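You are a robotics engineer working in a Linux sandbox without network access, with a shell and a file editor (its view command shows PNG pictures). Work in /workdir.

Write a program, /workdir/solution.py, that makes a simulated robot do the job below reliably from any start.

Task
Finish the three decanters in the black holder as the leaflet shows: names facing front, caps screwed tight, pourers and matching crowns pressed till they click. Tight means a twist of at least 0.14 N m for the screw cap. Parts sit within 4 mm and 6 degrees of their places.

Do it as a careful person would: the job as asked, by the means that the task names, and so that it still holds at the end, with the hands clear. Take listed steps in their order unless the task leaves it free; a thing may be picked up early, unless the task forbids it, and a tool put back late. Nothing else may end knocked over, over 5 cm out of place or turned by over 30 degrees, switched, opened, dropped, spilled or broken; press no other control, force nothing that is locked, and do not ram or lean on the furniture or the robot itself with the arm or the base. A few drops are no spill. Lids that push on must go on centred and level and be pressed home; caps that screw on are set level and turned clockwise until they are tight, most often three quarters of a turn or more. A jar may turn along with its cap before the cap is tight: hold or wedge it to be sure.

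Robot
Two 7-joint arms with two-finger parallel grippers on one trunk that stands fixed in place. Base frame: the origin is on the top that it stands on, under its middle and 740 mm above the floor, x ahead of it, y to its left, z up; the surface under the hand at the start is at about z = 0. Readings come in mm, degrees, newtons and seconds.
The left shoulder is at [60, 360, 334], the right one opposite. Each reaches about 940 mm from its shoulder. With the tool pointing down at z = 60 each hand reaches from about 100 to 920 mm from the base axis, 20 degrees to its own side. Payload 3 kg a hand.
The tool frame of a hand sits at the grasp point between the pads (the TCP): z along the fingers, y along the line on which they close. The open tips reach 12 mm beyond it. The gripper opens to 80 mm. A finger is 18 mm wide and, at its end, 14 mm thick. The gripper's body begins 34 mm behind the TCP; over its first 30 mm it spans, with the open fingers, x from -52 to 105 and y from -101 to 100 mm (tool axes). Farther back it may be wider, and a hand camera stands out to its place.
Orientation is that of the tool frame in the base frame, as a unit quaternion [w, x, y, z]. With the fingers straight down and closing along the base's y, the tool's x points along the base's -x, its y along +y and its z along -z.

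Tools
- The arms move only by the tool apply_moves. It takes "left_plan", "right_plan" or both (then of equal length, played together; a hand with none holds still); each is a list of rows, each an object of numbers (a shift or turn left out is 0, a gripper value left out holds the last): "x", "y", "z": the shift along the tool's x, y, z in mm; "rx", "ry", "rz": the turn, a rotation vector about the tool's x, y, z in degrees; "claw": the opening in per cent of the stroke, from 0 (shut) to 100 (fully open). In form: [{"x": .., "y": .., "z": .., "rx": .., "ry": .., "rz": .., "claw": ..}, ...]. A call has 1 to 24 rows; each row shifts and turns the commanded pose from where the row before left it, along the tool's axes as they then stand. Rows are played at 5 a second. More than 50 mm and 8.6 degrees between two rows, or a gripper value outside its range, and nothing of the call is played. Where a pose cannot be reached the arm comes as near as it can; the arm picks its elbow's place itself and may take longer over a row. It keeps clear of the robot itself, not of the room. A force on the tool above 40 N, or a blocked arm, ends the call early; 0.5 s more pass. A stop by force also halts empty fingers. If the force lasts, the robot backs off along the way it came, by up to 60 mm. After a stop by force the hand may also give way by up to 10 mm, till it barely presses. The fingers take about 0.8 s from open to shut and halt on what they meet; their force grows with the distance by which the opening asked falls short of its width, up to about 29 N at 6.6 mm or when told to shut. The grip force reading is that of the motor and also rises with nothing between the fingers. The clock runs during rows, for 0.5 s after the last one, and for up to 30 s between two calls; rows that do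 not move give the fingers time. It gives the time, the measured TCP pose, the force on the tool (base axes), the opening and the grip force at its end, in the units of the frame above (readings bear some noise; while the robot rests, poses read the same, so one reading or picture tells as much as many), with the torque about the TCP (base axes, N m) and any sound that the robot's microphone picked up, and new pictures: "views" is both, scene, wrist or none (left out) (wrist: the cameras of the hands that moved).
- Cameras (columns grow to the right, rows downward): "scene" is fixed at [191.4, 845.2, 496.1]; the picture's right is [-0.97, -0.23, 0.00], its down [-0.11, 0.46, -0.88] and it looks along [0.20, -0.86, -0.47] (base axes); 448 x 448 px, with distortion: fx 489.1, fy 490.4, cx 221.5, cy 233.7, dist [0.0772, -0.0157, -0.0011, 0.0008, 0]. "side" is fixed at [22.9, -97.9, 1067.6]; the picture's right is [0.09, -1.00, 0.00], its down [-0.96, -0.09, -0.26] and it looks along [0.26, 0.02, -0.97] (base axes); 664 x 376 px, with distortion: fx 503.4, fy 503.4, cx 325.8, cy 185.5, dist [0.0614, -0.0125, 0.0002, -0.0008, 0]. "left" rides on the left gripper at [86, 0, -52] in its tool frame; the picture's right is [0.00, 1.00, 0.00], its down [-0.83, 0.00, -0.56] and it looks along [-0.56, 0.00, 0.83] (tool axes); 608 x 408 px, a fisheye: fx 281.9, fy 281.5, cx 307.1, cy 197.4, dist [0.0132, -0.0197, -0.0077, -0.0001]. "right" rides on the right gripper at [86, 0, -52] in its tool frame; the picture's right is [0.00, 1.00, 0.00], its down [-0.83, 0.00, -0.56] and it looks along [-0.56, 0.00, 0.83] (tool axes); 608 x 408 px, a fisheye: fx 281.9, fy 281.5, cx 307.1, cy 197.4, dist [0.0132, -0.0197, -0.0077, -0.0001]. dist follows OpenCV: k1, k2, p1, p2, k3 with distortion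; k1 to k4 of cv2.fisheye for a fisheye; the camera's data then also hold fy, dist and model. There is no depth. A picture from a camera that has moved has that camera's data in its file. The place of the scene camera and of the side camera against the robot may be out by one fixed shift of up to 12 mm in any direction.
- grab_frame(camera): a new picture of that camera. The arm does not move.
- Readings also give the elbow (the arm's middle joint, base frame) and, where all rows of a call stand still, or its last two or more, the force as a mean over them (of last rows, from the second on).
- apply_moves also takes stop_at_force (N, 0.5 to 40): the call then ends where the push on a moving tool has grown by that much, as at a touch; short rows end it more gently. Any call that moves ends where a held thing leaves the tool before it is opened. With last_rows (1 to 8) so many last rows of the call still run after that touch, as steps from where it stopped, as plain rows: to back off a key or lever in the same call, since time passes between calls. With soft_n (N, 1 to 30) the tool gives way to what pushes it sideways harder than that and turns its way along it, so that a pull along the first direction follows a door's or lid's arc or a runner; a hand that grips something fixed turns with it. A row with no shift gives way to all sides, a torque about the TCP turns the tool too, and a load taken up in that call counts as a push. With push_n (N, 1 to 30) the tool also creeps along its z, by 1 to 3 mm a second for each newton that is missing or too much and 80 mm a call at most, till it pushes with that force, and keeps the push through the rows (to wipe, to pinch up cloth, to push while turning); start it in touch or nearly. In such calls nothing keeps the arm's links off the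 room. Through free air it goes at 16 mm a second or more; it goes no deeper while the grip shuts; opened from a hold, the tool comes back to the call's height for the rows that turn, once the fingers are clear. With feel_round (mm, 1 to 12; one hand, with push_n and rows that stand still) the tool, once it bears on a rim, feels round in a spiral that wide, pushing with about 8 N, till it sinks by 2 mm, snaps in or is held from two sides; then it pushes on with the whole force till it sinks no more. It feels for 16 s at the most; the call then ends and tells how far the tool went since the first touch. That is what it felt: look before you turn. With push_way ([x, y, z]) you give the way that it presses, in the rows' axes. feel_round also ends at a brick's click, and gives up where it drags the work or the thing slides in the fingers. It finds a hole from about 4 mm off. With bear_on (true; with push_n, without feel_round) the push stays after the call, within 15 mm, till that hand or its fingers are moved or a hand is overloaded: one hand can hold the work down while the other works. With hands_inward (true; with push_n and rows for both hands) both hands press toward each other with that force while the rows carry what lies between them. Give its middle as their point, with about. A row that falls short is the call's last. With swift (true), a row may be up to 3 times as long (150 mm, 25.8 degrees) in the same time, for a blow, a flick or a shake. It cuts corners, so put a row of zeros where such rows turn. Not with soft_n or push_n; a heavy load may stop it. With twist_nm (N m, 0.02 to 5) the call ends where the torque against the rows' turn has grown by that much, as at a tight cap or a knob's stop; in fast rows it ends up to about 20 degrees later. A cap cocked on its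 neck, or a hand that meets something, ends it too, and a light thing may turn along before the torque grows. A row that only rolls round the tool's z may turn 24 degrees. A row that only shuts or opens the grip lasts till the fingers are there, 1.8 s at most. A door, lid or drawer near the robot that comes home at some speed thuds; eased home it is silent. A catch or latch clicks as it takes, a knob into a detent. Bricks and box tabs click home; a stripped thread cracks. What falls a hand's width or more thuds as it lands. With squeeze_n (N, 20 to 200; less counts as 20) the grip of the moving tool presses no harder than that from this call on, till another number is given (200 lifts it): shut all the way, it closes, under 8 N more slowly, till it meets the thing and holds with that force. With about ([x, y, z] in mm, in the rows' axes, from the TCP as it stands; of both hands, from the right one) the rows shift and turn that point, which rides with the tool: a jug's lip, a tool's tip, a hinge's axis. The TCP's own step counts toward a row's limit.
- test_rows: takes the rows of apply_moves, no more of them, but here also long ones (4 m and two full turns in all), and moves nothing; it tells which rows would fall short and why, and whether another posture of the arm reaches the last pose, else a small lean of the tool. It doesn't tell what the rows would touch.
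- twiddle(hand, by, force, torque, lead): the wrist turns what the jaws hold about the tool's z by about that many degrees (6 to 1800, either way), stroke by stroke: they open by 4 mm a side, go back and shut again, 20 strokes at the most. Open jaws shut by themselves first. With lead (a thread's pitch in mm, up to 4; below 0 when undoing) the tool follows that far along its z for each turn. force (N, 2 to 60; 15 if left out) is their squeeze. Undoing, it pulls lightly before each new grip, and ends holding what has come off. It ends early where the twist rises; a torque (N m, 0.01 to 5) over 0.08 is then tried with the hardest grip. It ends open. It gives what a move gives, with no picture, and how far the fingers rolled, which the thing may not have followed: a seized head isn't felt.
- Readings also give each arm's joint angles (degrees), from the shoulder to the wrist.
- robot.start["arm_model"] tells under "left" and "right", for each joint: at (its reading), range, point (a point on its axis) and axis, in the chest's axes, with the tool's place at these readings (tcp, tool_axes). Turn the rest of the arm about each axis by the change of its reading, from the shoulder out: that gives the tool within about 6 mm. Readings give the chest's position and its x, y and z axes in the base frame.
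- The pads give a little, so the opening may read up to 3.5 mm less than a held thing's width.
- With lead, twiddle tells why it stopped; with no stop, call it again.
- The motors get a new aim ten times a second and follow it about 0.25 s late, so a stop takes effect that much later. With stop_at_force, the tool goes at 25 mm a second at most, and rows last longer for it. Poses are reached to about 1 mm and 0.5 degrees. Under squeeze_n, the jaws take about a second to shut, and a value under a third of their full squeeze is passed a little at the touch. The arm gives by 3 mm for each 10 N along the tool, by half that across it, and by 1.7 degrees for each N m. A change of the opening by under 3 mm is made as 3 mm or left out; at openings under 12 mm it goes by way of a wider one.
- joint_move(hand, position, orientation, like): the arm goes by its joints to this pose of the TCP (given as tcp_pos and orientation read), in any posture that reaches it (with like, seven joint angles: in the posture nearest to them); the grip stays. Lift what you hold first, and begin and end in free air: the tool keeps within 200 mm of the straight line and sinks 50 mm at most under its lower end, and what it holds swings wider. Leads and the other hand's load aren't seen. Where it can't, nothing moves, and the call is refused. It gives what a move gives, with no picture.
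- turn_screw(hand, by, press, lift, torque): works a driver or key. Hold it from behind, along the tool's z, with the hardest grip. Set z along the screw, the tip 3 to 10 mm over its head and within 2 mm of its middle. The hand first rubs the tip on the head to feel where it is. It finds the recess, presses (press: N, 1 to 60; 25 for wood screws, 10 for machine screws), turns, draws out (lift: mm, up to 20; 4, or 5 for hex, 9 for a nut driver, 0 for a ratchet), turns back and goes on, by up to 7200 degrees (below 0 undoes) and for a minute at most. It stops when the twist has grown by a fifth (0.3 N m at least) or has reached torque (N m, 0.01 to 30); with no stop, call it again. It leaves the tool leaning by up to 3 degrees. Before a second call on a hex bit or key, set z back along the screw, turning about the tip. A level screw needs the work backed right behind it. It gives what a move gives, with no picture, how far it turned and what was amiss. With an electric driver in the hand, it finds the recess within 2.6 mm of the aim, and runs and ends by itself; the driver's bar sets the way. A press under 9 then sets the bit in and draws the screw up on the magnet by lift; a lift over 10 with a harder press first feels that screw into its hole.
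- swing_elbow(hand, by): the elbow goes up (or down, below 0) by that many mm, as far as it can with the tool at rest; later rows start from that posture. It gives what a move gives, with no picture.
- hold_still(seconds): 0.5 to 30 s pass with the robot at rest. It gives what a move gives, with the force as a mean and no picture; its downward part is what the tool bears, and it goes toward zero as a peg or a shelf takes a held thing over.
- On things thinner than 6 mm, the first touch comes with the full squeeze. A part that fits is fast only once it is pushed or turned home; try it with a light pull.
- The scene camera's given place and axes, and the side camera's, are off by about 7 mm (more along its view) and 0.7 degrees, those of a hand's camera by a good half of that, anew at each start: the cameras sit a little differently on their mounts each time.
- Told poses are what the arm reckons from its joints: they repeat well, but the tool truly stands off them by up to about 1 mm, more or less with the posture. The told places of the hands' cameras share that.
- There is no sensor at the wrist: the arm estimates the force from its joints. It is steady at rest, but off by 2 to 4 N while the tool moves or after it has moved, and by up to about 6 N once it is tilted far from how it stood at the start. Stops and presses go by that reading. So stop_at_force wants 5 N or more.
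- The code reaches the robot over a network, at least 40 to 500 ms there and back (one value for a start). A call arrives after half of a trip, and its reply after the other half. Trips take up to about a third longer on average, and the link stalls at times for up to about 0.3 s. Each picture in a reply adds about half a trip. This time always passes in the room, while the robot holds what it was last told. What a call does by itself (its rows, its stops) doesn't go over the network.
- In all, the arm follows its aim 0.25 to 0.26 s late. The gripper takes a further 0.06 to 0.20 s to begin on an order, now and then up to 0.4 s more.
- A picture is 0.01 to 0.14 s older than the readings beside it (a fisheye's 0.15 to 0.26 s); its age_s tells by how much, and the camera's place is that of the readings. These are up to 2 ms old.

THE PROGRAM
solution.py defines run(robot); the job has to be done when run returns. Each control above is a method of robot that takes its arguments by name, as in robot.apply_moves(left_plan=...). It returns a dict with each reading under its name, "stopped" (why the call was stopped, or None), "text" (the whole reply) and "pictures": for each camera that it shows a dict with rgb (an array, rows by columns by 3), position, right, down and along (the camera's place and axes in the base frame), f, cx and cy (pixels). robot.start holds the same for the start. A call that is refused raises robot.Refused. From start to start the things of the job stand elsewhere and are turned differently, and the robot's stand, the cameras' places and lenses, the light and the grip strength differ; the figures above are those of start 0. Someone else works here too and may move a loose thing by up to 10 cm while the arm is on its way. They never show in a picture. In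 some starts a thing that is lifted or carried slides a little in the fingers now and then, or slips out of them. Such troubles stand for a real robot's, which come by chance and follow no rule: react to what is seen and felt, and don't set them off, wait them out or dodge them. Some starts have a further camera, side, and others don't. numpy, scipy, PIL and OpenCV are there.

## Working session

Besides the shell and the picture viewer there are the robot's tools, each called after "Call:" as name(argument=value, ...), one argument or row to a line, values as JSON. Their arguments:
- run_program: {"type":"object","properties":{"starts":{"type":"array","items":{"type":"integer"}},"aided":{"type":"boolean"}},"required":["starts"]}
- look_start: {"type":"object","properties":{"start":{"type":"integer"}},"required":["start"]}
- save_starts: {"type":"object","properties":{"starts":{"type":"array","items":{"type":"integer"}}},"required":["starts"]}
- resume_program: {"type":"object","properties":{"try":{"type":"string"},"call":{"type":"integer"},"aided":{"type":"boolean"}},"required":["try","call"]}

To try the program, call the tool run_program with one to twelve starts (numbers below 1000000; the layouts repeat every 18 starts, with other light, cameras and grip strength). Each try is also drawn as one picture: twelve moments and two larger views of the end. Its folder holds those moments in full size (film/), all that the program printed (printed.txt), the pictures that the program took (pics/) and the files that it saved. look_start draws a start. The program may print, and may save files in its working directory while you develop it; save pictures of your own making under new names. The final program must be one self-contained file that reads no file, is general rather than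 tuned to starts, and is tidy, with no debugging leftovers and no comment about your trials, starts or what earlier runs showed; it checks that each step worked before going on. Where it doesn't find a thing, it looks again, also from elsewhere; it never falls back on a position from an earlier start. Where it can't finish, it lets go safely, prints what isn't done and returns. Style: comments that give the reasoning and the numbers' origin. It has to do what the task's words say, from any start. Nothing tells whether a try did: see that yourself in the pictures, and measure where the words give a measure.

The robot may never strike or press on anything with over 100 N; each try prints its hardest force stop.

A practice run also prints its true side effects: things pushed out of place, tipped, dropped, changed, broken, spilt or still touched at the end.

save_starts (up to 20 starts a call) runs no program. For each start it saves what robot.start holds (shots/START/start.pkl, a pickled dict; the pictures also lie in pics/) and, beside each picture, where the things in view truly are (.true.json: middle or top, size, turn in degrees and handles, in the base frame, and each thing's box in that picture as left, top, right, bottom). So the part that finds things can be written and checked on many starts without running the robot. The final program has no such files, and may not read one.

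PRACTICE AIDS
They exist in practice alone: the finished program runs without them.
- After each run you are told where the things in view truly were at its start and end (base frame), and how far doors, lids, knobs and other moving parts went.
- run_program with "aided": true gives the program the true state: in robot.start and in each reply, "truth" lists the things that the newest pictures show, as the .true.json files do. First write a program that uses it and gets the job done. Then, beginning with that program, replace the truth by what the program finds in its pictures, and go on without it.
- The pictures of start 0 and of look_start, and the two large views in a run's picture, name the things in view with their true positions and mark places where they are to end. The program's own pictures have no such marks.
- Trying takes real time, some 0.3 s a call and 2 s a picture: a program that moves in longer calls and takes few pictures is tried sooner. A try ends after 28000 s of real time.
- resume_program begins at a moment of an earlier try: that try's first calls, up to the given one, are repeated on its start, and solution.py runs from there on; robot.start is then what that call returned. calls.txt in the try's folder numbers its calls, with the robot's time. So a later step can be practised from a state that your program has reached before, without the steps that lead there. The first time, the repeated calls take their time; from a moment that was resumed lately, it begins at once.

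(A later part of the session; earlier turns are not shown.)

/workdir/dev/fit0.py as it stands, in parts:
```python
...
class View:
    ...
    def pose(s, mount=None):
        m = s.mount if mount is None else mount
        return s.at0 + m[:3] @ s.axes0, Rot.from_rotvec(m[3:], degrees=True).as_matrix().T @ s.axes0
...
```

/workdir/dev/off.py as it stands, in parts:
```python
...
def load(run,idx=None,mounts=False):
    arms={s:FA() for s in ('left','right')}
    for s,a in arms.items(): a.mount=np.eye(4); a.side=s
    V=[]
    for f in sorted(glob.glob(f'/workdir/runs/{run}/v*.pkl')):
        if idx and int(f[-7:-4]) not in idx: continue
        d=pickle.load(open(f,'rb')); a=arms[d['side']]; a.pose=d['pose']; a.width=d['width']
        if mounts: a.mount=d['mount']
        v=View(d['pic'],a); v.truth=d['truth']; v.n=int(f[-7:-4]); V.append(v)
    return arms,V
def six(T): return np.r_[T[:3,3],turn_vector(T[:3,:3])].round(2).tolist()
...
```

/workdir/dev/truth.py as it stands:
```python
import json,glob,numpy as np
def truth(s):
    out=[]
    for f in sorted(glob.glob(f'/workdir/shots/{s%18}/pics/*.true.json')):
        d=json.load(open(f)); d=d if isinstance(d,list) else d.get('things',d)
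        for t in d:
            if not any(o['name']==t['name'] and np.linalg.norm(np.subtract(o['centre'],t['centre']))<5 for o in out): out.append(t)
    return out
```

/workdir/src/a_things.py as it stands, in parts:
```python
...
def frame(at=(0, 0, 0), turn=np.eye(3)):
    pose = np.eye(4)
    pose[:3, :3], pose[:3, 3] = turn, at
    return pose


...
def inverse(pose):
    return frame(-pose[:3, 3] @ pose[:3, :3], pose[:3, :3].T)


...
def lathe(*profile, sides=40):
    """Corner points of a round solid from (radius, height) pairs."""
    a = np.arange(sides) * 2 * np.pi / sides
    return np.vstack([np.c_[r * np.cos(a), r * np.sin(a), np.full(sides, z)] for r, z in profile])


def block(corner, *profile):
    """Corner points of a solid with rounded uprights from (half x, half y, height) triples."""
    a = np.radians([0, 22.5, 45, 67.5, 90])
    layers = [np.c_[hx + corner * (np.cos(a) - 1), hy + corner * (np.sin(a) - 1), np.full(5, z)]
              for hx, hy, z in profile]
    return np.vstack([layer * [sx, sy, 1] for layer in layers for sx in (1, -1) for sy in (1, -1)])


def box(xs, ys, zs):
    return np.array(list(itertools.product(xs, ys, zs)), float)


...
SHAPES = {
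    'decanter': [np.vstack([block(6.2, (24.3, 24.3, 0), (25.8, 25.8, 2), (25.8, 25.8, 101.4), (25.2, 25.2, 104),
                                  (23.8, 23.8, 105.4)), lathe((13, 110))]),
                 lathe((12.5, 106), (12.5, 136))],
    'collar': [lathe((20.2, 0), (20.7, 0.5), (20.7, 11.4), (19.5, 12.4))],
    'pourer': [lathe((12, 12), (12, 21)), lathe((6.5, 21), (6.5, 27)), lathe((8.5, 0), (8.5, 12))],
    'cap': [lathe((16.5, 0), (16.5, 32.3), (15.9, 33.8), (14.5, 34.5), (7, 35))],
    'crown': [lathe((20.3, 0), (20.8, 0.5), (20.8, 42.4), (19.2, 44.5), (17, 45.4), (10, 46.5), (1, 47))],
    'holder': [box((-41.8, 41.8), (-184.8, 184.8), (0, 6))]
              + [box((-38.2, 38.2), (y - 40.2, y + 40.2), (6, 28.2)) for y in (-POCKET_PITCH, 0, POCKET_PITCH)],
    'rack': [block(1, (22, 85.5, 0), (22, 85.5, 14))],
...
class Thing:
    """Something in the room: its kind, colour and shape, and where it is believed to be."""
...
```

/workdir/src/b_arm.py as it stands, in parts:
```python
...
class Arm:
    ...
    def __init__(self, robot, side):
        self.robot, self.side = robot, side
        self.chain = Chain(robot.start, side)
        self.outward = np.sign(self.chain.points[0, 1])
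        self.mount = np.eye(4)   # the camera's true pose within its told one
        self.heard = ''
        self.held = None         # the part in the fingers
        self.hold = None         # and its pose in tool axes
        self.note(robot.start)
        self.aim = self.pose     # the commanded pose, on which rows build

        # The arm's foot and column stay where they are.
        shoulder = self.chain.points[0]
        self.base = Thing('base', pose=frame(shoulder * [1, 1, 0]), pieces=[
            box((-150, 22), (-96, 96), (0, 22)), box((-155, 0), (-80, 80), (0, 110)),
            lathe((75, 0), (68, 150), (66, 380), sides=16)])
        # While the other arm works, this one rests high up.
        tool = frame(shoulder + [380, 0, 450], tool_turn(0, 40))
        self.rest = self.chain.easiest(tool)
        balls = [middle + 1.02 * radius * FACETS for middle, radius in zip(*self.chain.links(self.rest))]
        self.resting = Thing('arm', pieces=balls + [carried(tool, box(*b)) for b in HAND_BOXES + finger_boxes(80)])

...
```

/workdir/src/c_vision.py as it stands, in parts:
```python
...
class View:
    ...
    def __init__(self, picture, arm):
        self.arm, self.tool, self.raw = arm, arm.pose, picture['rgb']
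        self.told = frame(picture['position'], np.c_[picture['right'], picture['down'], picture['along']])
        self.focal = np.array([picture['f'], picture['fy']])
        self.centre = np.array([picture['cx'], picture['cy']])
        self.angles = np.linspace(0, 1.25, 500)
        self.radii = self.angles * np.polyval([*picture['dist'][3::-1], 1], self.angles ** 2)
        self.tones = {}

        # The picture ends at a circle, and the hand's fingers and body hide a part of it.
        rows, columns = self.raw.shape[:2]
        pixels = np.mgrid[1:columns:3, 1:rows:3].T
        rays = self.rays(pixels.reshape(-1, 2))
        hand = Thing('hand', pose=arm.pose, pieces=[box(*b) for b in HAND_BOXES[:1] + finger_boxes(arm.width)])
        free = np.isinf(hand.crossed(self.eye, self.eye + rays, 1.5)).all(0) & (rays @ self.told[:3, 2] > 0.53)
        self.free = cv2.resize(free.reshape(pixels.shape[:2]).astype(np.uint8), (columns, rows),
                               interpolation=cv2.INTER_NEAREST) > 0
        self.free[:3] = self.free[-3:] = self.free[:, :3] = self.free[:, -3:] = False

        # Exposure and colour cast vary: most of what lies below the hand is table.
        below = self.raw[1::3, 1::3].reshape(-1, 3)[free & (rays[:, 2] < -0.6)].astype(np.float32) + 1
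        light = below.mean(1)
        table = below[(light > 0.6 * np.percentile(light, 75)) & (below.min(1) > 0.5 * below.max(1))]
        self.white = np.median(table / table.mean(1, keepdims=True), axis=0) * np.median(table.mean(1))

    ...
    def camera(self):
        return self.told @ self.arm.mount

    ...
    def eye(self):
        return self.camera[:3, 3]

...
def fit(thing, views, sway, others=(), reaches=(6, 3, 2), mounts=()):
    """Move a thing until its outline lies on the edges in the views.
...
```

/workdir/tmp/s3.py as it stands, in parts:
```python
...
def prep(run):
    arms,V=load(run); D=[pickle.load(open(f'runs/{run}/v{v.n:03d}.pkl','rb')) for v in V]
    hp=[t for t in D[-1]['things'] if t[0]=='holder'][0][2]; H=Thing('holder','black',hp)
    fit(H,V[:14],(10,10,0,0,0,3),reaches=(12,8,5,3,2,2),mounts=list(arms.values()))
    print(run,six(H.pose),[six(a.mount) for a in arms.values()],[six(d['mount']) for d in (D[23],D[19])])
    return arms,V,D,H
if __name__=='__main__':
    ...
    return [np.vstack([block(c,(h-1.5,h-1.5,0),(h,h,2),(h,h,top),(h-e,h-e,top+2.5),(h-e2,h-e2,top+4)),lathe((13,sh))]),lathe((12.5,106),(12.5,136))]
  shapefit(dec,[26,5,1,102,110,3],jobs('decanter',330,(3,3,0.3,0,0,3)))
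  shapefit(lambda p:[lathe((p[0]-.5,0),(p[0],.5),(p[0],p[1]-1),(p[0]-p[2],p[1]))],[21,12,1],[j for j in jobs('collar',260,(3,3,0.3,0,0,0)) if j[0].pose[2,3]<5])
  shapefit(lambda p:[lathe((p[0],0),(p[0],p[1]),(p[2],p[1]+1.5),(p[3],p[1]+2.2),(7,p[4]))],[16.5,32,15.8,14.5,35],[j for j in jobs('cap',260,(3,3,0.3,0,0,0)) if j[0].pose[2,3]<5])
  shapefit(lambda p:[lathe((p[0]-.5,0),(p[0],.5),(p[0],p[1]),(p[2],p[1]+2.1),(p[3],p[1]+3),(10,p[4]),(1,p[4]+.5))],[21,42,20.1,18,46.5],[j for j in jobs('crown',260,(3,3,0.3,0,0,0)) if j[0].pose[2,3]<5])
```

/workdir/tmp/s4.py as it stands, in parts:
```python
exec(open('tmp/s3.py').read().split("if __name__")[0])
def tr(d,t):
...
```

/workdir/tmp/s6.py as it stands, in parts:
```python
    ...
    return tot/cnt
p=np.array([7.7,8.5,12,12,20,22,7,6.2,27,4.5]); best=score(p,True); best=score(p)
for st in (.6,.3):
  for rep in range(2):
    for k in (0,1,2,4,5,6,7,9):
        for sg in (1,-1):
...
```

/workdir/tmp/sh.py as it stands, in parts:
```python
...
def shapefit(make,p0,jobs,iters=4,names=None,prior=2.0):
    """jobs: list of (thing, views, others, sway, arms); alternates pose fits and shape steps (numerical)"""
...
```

```bash
cd /workdir; cat > tmp/s9.py <<'E'
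exec(open('dev/off.py').read())
cal=pickle.load(open('tmp/cal.pkl','rb'))
for s in (0,1,2,3,5,6,7,8,9):
    out=f'{s} '
    for mode in (0,1):
        arms,V=load(f'014_start{s}'); hp=cal[s][2]
        if mode:
            for sd in arms:
                W=[v for v in V if v.arm is arms[sd]]; nom=inverse(W[0].tool)@W[0].told; nom[:3,3]=(86.3,0,-52.3)
                off=np.array([v.told[:3,3]-(v.tool@nom)[:3,3] for v in W]); out+=f' off{sd[0]} {off[3:].mean(0).round(1)}'
                for v in W: v.told=v.tool@nom
        H=Thing('holder','black',hp); n=fit(H,V,(10,10,0,0,0,3),reaches=(12,8,5,3,2,2),mounts=list(arms.values()))
        c=round((H.pose[1,3]+40)/50)*50-40
        out+=f' n {n} med {np.median(np.abs(H.miss)):.3f} err {(H.pose[:2,3]-[295,c]).round(2)} |'
    print(out)
E
python3 tmp/s9.py
```

```text
0  n 2171 med 0.197 err [-0.62  1.16] | offl [0.  0.2 0.1] offr [-0.9  0.9 -0.4] n 2220 med 0.129 err [ 0.04 -0.18] |
1  n 2429 med 0.185 err [-0.96 -0.21] | offl [-0.3 -0.1 -0. ] offr [-0.1 -0.9 -0.4] n 2446 med 0.166 err [-0.35  0.25] |
2  n 2339 med 0.191 err [-1.4  -0.84] | offl [-0.4 -0.1  0.1] offr [-0.6 -1.1 -0.5] n 2403 med 0.220 err [-0.69 -0.24] |
3  n 2349 med 0.234 err [-1.31  0.02] | offl [-0.3  0.1  0.2] offr [-1.2  0.1 -0.2] n 2405 med 0.147 err [0.04 0.07] |
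5  n 2468 med 0.157 err [ 0.02 -0.28] | offl [ 0.2 -0.  -0. ] offr [ 0.9  0.1 -0.3] n 2458 med 0.184 err [-0.39 -0.31] |
6  n 2482 med 0.111 err [0.27 0.15] | offl [0.2 0.2 0.1] offr [ 0.1  0.9 -0.2] n 2533 med 0.138 err [-0.05 -0.19] |
7  n 2460 med 0.215 err [-0.88  0.94] | offl [0.1 0.2 0.1] offr [-0.9  0.4 -0.4] n 2484 med 0.221 err [-0.36  0.56] |
8  n 2098 med 0.376 err [ 1.19 -0.21] | offl [ 0.1 -0.3 -1. ] offr [ 0.8 -0.9 -0.4] n 2229 med 0.228 err [0.44 0.2 ] |
9  n 2418 med 0.266 err [-1.14  0.42] | offl [-0.2 -0.  -0. ] offr [-0.7 -0.3 -0.3] n 2460 med 0.152 err [-0.71  0.46] |
```

```bash
cd /workdir; python3 - <<'E'
p='src/c_vision.py'; s=open(p).read()
s=s.replace("""        self.told = frame(picture['position'], np.c_[picture['right'], picture['down'], picture['along']])
""","")
s=s.replace("(rays @ self.told[:3, 2] > 0.53)","(rays @ self.camera[:3, 2] > 0.53)")
s=s.replace("return self.told @ self.arm.mount","return self.tool @ self.arm.mount")
open(p,'w').write(s)
p='src/b_arm.py'; s=open(p).read()
s=s.replace("""        self.mount = np.eye(4)   # the camera's true pose within its told one
""","")
s=s.replace("""        self.aim = self.pose     # the commanded pose, on which rows build
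""","""        self.aim = self.pose     # the commanded pose, on which rows build

        # The camera's pose in tool axes. Pictures are placed by the tool's pose, like the moves.
        picture = robot.start['pictures'][side]
        self.mount = inverse(self.pose) @ frame(picture['position'],
                                                np.c_[picture['right'], picture['down'], picture['along']])
""")
open(p,'w').write(s)
p='dev/off.py'; s=open(p).read()
s=s.replace("a.mount=np.eye(4); a.side=s","a.mount=None; a.side=s")
s=s.replace("        if mounts: a.mount=d['mount']\n","""        if a.mount is None:
            pc=d['pic']; a.mount=inverse(a.pose)@frame(pc['position'],np.c_[pc['right'],pc['down'],pc['along']])
        if mounts is True: a.mount=d['mount']
        elif mounts: a.mount=mounts[d['side']]
""")
s=s.replace("v.n=int(f[-7:-4]);","v.n=int(f[-7:-4]); v.d=d;")
open(p,'w').write(s)
E
cat > tmp/s2.py <<'E'
exec(open('tmp/sh.py').read())
cal=pickle.load(open('tmp/cal.pkl','rb'))
def make(p):
    hx,hy,h,bx,by,top,pitch=p
    return [box((-hx,hx),(-hy,hy),(0,h))]+[box((-bx,bx),(y-by,y+by),(6,top)) for y in (-pitch,0,pitch)]
jobs=[]
for s in (0,1,2,3,5,6,7,8,9):
    arms,V=load(f'014_start{s}'); H=Thing('holder','black',cal[s][2]); A=[arms['left'],arms['right']]
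    fit(H,V,(10,10,0,0,0,3),reaches=(12,8,5,3,2,2),mounts=A)
    jobs.append((H,V,[],(10,10,0,0,0,3),A))
shapefit(make,[41.8,184.8,6,38.2,40,28.2,110],jobs)
for j in jobs: print(six(j[0].pose),six(j[4][0].mount),six(j[4][1].mount),round(j[0].bias,2))
E
python3 tmp/s2.py
```

```text
0 [ 41.84 185.02   5.84  38.33  40.11  28.09 110.39] med 0.177
1 [ 41.88 185.13   5.75  38.35  40.16  28.09 110.53] med 0.169
2 [ 41.89 185.18   5.73  38.36  40.19  28.08 110.58] med 0.165
3 [ 41.9  185.19   5.72  38.37  40.2   28.08 110.61] med 0.165
  sd [0.02 0.04 0.06 0.03 0.03 0.08 0.04]
[295.02, -40.27, 0.0, 0.0, 0.0, -0.01] [88.22, 1.59, -53.66, -26.52, -27.1, 87.52] [90.18, -2.21, -53.55, -26.68, -26.89, 87.18] 0.02
[294.63, 60.38, 0.0, 0.0, 0.0, 0.07] [86.72, 2.16, -56.19, -26.89, -26.28, 87.47] [88.03, -1.36, -54.06, -27.22, -26.3, 86.89] -0.01
[294.28, -40.33, 0.0, 0.0, 0.0, -0.06] [87.08, -1.56, -53.75, -26.92, -26.87, 86.79] [85.35, 1.79, -47.66, -26.44, -26.91, 87.03] -0.01
[295.02, 60.19, 0.0, 0.0, 0.0, -0.02] [86.78, -0.14, -51.85, -27.54, -27.39, 86.93] [85.3, 2.46, -47.88, -26.8, -26.62, 87.18] -0.0
[294.58, -40.41, 0.0, 0.0, 0.0, -0.03] [84.74, 0.85, -50.65, -26.57, -27.22, 87.44] [87.41, 1.25, -47.8, -26.6, -26.69, 87.47] 0.03
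[294.93, 9.85, 0.0, 0.0, 0.0, 0.05] [87.65, -0.01, -48.68, -27.11, -27.03, 87.09] [79.95, -4.72, -48.79, -27.61, -27.04, 87.14] -0.02
[294.6, -39.53, 0.0, 0.0, 0.0, 0.08] [86.36, 1.28, -56.92, -27.14, -26.22, 86.9] [85.99, 0.72, -49.43, -26.76, -26.62, 87.31] -0.0
[295.43, -39.9, 0.0, 0.0, 0.0, 0.04] [93.98, 2.91, -58.78, -27.16, -26.93, 87.09] [87.9, -3.12, -50.2, -26.68, -26.59, 87.51] -0.02
[294.27, 60.6, 0.0, 0.0, 0.0, 0.06] [91.77, 3.05, -52.73, -26.64, -26.91, 87.11] [85.78, 1.47, -52.83, -27.32, -27.18, 87.48] -0.02
```

```bash
cd /workdir; python3 - <<'E'
p='src/a_things.py'; s=open(p).read()
s=s.replace("box((-41.8, 41.8), (-184.8, 184.8), (0, 6))","box((-41.9, 41.9), (-185.2, 185.2), (0, 5.7))").replace("box((-38.2, 38.2), (y - 40.2, y + 40.2), (6, 28.2))","box((-38.4, 38.4), (y - 40.5, y + 40.5), (5.7, 28.1))")
open(p,'w').write(s)
p='tmp/s3.py'; s=open(p).read()
s=s.replace("""    print(run,six(H.pose),[six(a.mount) for a in arms.values()],[six(d['mount']) for d in (D[23],D[19])])
""","""    arms,V=load(run,mounts={k:a.mount for k,a in arms.items()}); print(run,six(H.pose))
""")
s=s.replace("[26,5,1,102,110,3]","[25.8,6.2,.6,101.4,110,2]").replace("[21,12,1]","[20.7,12.4,1.2]").replace("[21,42,20.1,18,46.5]","[20.8,42.4,19.2,17,46.5]")
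open(p,'w').write(s)
E
python3 tmp/s3.py;  python3 tmp/s4.py | cut -c1-175
```

```text
016_start4 [295.04, 60.05, 0.0, 0.0, 0.0, 0.01]
016_start0 [294.96, -39.97, 0.0, 0.0, 0.0, -0.07]
decanter 129
0 [ 25.72   6.34   0.47 101.07 110.     1.62] med 0.314
1 [ 25.71   6.42   0.59 101.15 110.     1.59] med 0.257
2 [ 25.71   6.47   0.43 100.8  110.     1.14] med 0.256
3 [ 25.75   6.56   0.52 100.56 110.     1.02] med 0.246
  sd [0.02 0.04 0.02 0.1  0.8  0.04]
collar 76
0 [20.56 12.93  1.34] med 0.26
1 [20.5  13.11  1.48] med 0.228
2 [20.48 13.18  1.55] med 0.232
3 [20.47 13.21  1.6 ] med 0.232
  sd [0.03 0.08 0.69]
cap 25
0 [16.49 32.38 15.86 14.5  35.  ] med 0.325
1 [16.48 32.52 15.88 14.5  35.  ] med 0.259
2 [16.48 32.56 15.9  14.5  35.  ] med 0.242
3 [16.48 32.56 15.91 14.5  35.  ] med 0.238
  sd [0.02 0.1  0.06 0.8  0.8 ]
crown 36
0 [20.7  42.33 19.   17.   46.5 ] med 0.333
1 [20.65 42.38 18.89 17.   46.5 ] med 0.262
2 [20.61 42.46 18.78 17.   46.5 ] med 0.251
3 [20.58 42.54 18.68 15.88 46.5 ] med 0.253
  sd [0.02 0.07 0.08 0.56 0.8 ]
016_start4 [295.04, 60.05, 0.0, 0.0, 0.0, 0.01]
16 r green decanter n 109 chg(tool) [0.2 0.4 0.2] bias -0.02 err [-1.1 -0.6 -0.7] 
19 r blue decanter n 101 chg(tool) [2.  0.4 0.6] bias -0.13 err [-1.   0.6 -0.9] 
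22 r red decanter n 97 chg(tool) [-0.3 -0.2  0.1] bias 0.04 err [ 0.4 -0.2 -0.2] 
26 l collar n 75 chg(tool) [ 1.2 -0.1 -0.4] bias -0.11 err [-0.7  0.4  0.1] | dec n 161 [294.7 -50.5] err [-0.3  0.5] b 0.74 rel(tool) [-0.1 -0.3]
30 r collar n 75 chg(tool) [ 2.3  0.2 -0.2] bias -0.13 err [-0.5 -1.1  0.2] | dec n 167 [294.7  60. ] err [-0.3 -0. ] b 0.62 rel(tool) [1.  0.2]
34 r collar n 65 chg(tool) [ 0.5  0.2 -0.2] bias -0.07 err [-0.7 -0.9  0.8] | dec n 185 [294.1 170.5] err [ 0.1 -0.5] b 0.49 rel(tool) [0.4 0.9]
38 l pourer err [-0.4 -0.8  0.1] | dec n 115 [294.9 -50.1] err [-0.1  0.9] b 0.17 rel(tool) [-1.7  0.2]
42 l pourer err [-0.2 -0.2  0.1] | dec n 109 [295.3  60.1] err [0.3 0.1] b 0.05 rel(tool) [-0.3 -0.5]
46 l pourer err [ 0.5 -0.9 -0.6] | dec n 99 [294.2 171.1] err [-0.8  0.1] b 0.29 rel(tool) [-1.1  1.1]
50 l cap n 75 chg(tool) [ 0.5 -0.1 -0.9] bias -0.24 err [0.5 0.6 0.1] | dec n 90 [295.2 -49.8] err [ 0.2 -0.8] b 0.09 rel(tool) [1.4 0.1]
54 l cap n 60 chg(tool) [ 0.7  0.2 -0.8] bias -0.45 err [ 0.  -0.3 -0.1] | dec n 95 [295.6  59.4] err [ 0.6 -0.6] b 0.10 rel(tool) [ 0.1 -0.7]
58 l cap n 53 chg(tool) [ 0.2 -0.1 -0.6] bias -0.34 err [-0.4  0.8  0. ] | dec n 89 [294.7 170.6] err [ 0.7 -0.4] b -0.02 rel(tool) [ 1.  -1.3]
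62 l green crown n 91 chg(tool) [ 0.8 -0.   0.1] bias 0.04 err [-0.2  0.5 -0.9] | dec n 97 [294.9 -49.1] err [-0.1  0.9] b 0.43 rel(tool) [-0.3 -0.1]| cap n 66 [295.  -49.4 14
66 r blue crown n 102 chg(tool) [1.5 0.1 0.2] bias -0.15 err [-0.2 -0.1 -0.2] | dec n 63 [295.2  59.2] err [ 0.2 -0.8] b 0.15 rel(tool) [-0.7 -0.1]| cap n 18 [295.   59.7 145.
70 r red crown n 101 chg(tool) [ 1.   0.2 -0.2] bias -0.01 err [-0.1  0.   0.5] | dec n 91 [294.7 170.7] err [-0.3  0.7] b 0.12 rel(tool) [ 0.7 -0. ]| cap n 26 [294.6 170.4 14
71 r red crown n 100 chg(tool) [-0.4  0.2  0.9] bias 0.45 err [-0.7  0.2 -0.2] | dec n 89 [294.7 170.2] err [-0.3  0.2] b 0.20 rel(tool) [0.3 0.1]| cap n 25 [294.7 170.1 145.5
72 r red crown n 101 chg(tool) [-0.1  0.2  0.2] bias 0.19 err [-0.4 -0.4  0.8] | dec n 92 [294.7 170.2] err [-0.3  0.2] b 0.18 rel(tool) [0.6 0.3]| cap n 24 [294.5 170.1 145.5
73 r red crown n 100 chg(tool) [-0.5  0.2  1.1] bias 0.52 err [ 0.1  0.4 -0.3] | dec n 89 [294.8 170.7] err [-0.2  0.7] b 0.24 rel(tool) [-0.2 -0.3]| cap n 26 [294.5 170.3 145
74 r red crown n 99 chg(tool) [-0.3  0.2  0.4] bias 0.26 err [ 0.  -1.2  0.1] | dec n 92 [294.7 170.7] err [-0.3  0.7] b 0.25 rel(tool) [1.9 0.2]| cap n 25 [294.9 170.4 145.6]
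75 r red crown n 100 chg(tool) [-0.3  0.1  0.9] bias 0.46 err [-0.6  0.1 -0.2] | dec n 91 [294.6 170.7] err [-0.4  0.7] b 0.13 rel(tool) [ 0.4 -0.6]| cap n 23 [294.8 170.4 145
76 r red crown n 101 chg(tool) [0.  0.2 0.2] bias 0.21 err [ 0.1 -1.2  0.4] | dec n 93 [294.6 170.7] err [-0.4  0.7] b 0.13 rel(tool) [ 2. -0.]| cap n 22 [294.8 170.4 145.5] b
77 r red crown n 100 chg(tool) [-0.3  0.1  1. ] bias 0.45 err [-0.3 -0.7 -0.1] | dec n 89 [295.  170.5] err [0.  0.5] b 0.16 rel(tool) [ 0.6 -1. ]| cap n 24 [295.  170.3 145.6
78 r red crown n 101 chg(tool) [-0.   0.2  0.2] bias 0.20 err [-0.4 -0.9  0.3] | dec n 88 [294.8 170.4] err [-0.2  0.4] b 0.24 rel(tool) [1.3 0.6]| cap n 21 [294.5 170.2 145.6
79 r red crown n 100 chg(tool) [-0.7  0.1  1.2] bias 0.55 err [-0.9  0.3 -0.5] | dec n 94 [294.3 170.4] err [-0.7  0.4] b 0.22 rel(tool) [ 0.2 -0. ]| cap n 25 [294.5 170.2 145
80 r red crown n 100 chg(tool) [-0.4  0.2  0.5] bias 0.32 err [ 0.4 -0.4  0.5] | dec n 93 [294.7 170.5] err [-0.3  0.5] b 0.19 rel(tool) [ 1.  -0.5]| cap n 25 [294.8 170.3 145
016_start0 [294.96, -39.97, 0.0, 0.0, 0.0, -0.07]
17 l green decanter n 117 chg(tool) [1.2 0.5 0.4] bias -0.07 err [ 0.3 -0.4 -0.8] 
20 r blue decanter n 110 chg(tool) [ 3.2  0.3 -0.1] bias -0.28 err [ 0.8  0.3 -0.8] 
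21 r blue decanter n 100 chg(tool) [0.3 0.3 0.2] bias 0.07 err [ 0.2 -0.3 -1.3] 
24 r red decanter n 115 chg(tool) [0.6 0.  0.2] bias -0.11 err [ 0.3 -0.3  0.2] 
28 l collar n 74 chg(tool) [ 1.3  0.6 -0.1] bias -0.30 err [1.2 0.6 0.6] | dec n 72 [ 295.9 -149. ] err [0.9 1. ] b 0.05 rel(tool) [-0.2  0.5]
33 l collar n 69 chg(tool) [ 1.   0.7 -0.2] bias -0.14 err [1.4 0.5 0.3] | dec n 87 [295.7 -39.7] err [0.7 0.3] b 0.22 rel(tool) [0.5 0.5]
37 l collar n 71 chg(tool) [ 1.3  0.6 -0.2] bias -0.36 err [0.7 0.6 0.6] | dec n 103 [296.3  71.1] err [1.3 1.1] b 0.20 rel(tool) [-0.5 -0.6]
```

```bash
cd /workdir; python3 - <<'E'
p='src/a_things.py'; s=open(p).read()
s=s.replace("lathe((20.2, 0), (20.7, 0.5), (20.7, 11.4), (19.5, 12.4))","lathe((20.1, 0), (20.6, 0.5), (20.6, 11.5), (19.3, 12.5))")
s=s.replace("lathe((20.3, 0), (20.8, 0.5), (20.8, 42.4), (19.2, 44.5), (17, 45.4), (10, 46.5), (1, 47))","lathe((20.3, 0), (20.8, 0.5), (20.8, 42.4), (18.9, 44.5), (16, 45.5), (10, 46.5), (1, 47))")
s=s.replace("""block(6.2, (24.3, 24.3, 0), (25.8, 25.8, 2), (25.8, 25.8, 101.4), (25.2, 25.2, 104),
                                  (23.8, 23.8, 105.4))""","""block(6.5, (24.3, 24.3, 0), (25.8, 25.8, 2), (25.8, 25.8, 101), (25.3, 25.3, 103.5),
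                                  (24.4, 24.4, 105))""")
open(p,'w').write(s)
E
sed -i 's/for k in (0,1,2,4,5,6,7,9)/for k in (0,1,2,4,5,6,7,8,9)/; s/p=np.array(\[7.7,8.5,12,12,20,22,7,6.2,27,4.5\])/p=np.array([7.7,8.5,11,12,19.7,20.5,8,6.2,26.2,4.5])/' tmp/s6.py; python3 tmp/s6.py
```

```text
016_start4 [295.04, 60.05, 0.0, 0.0, 0.0, 0.01]
[ 7.7  9.1 11.  12.  20.3 20.5  8.6  6.2 26.2  4.5] 0.31362045406909034
[ 7.7  9.1 10.4 12.  20.9 21.1  8.6  6.2 26.2  4.5] 0.25458172882225333
[ 7.7  9.4 10.7 12.  20.9 20.8  8.3  6.2 26.2  4.5] 0.22581616059918955
[ 7.7  9.4 11.  12.  20.9 20.5  8.3  6.2 26.2  4.5] 0.2221275908644612
36 116 112 [ 1.49  0.2  -0.  ] 0.03 None
37 115 100 [ 0.07 -0.07  0.41] 0.09 0.27586206896551724
38 107 88 [ 0.42 -0.07  0.24] 0.02 0.5689655172413793
40 111 104 [-1.63  0.16 -0.17] 0.17 None
41 126 116 [-1.01 -0.14  0.12] -0.01 0.5238095238095238
42 117 104 [-0.96 -0.1   0.08] -0.03 0.55
44 119 106 [1.13 0.66 0.4 ] 0.05 None
45 134 113 [ 0.79 -0.19  0.37] 0.0 None
46 130 117 [ 0.73 -0.32  0.23] -0.15 None
```

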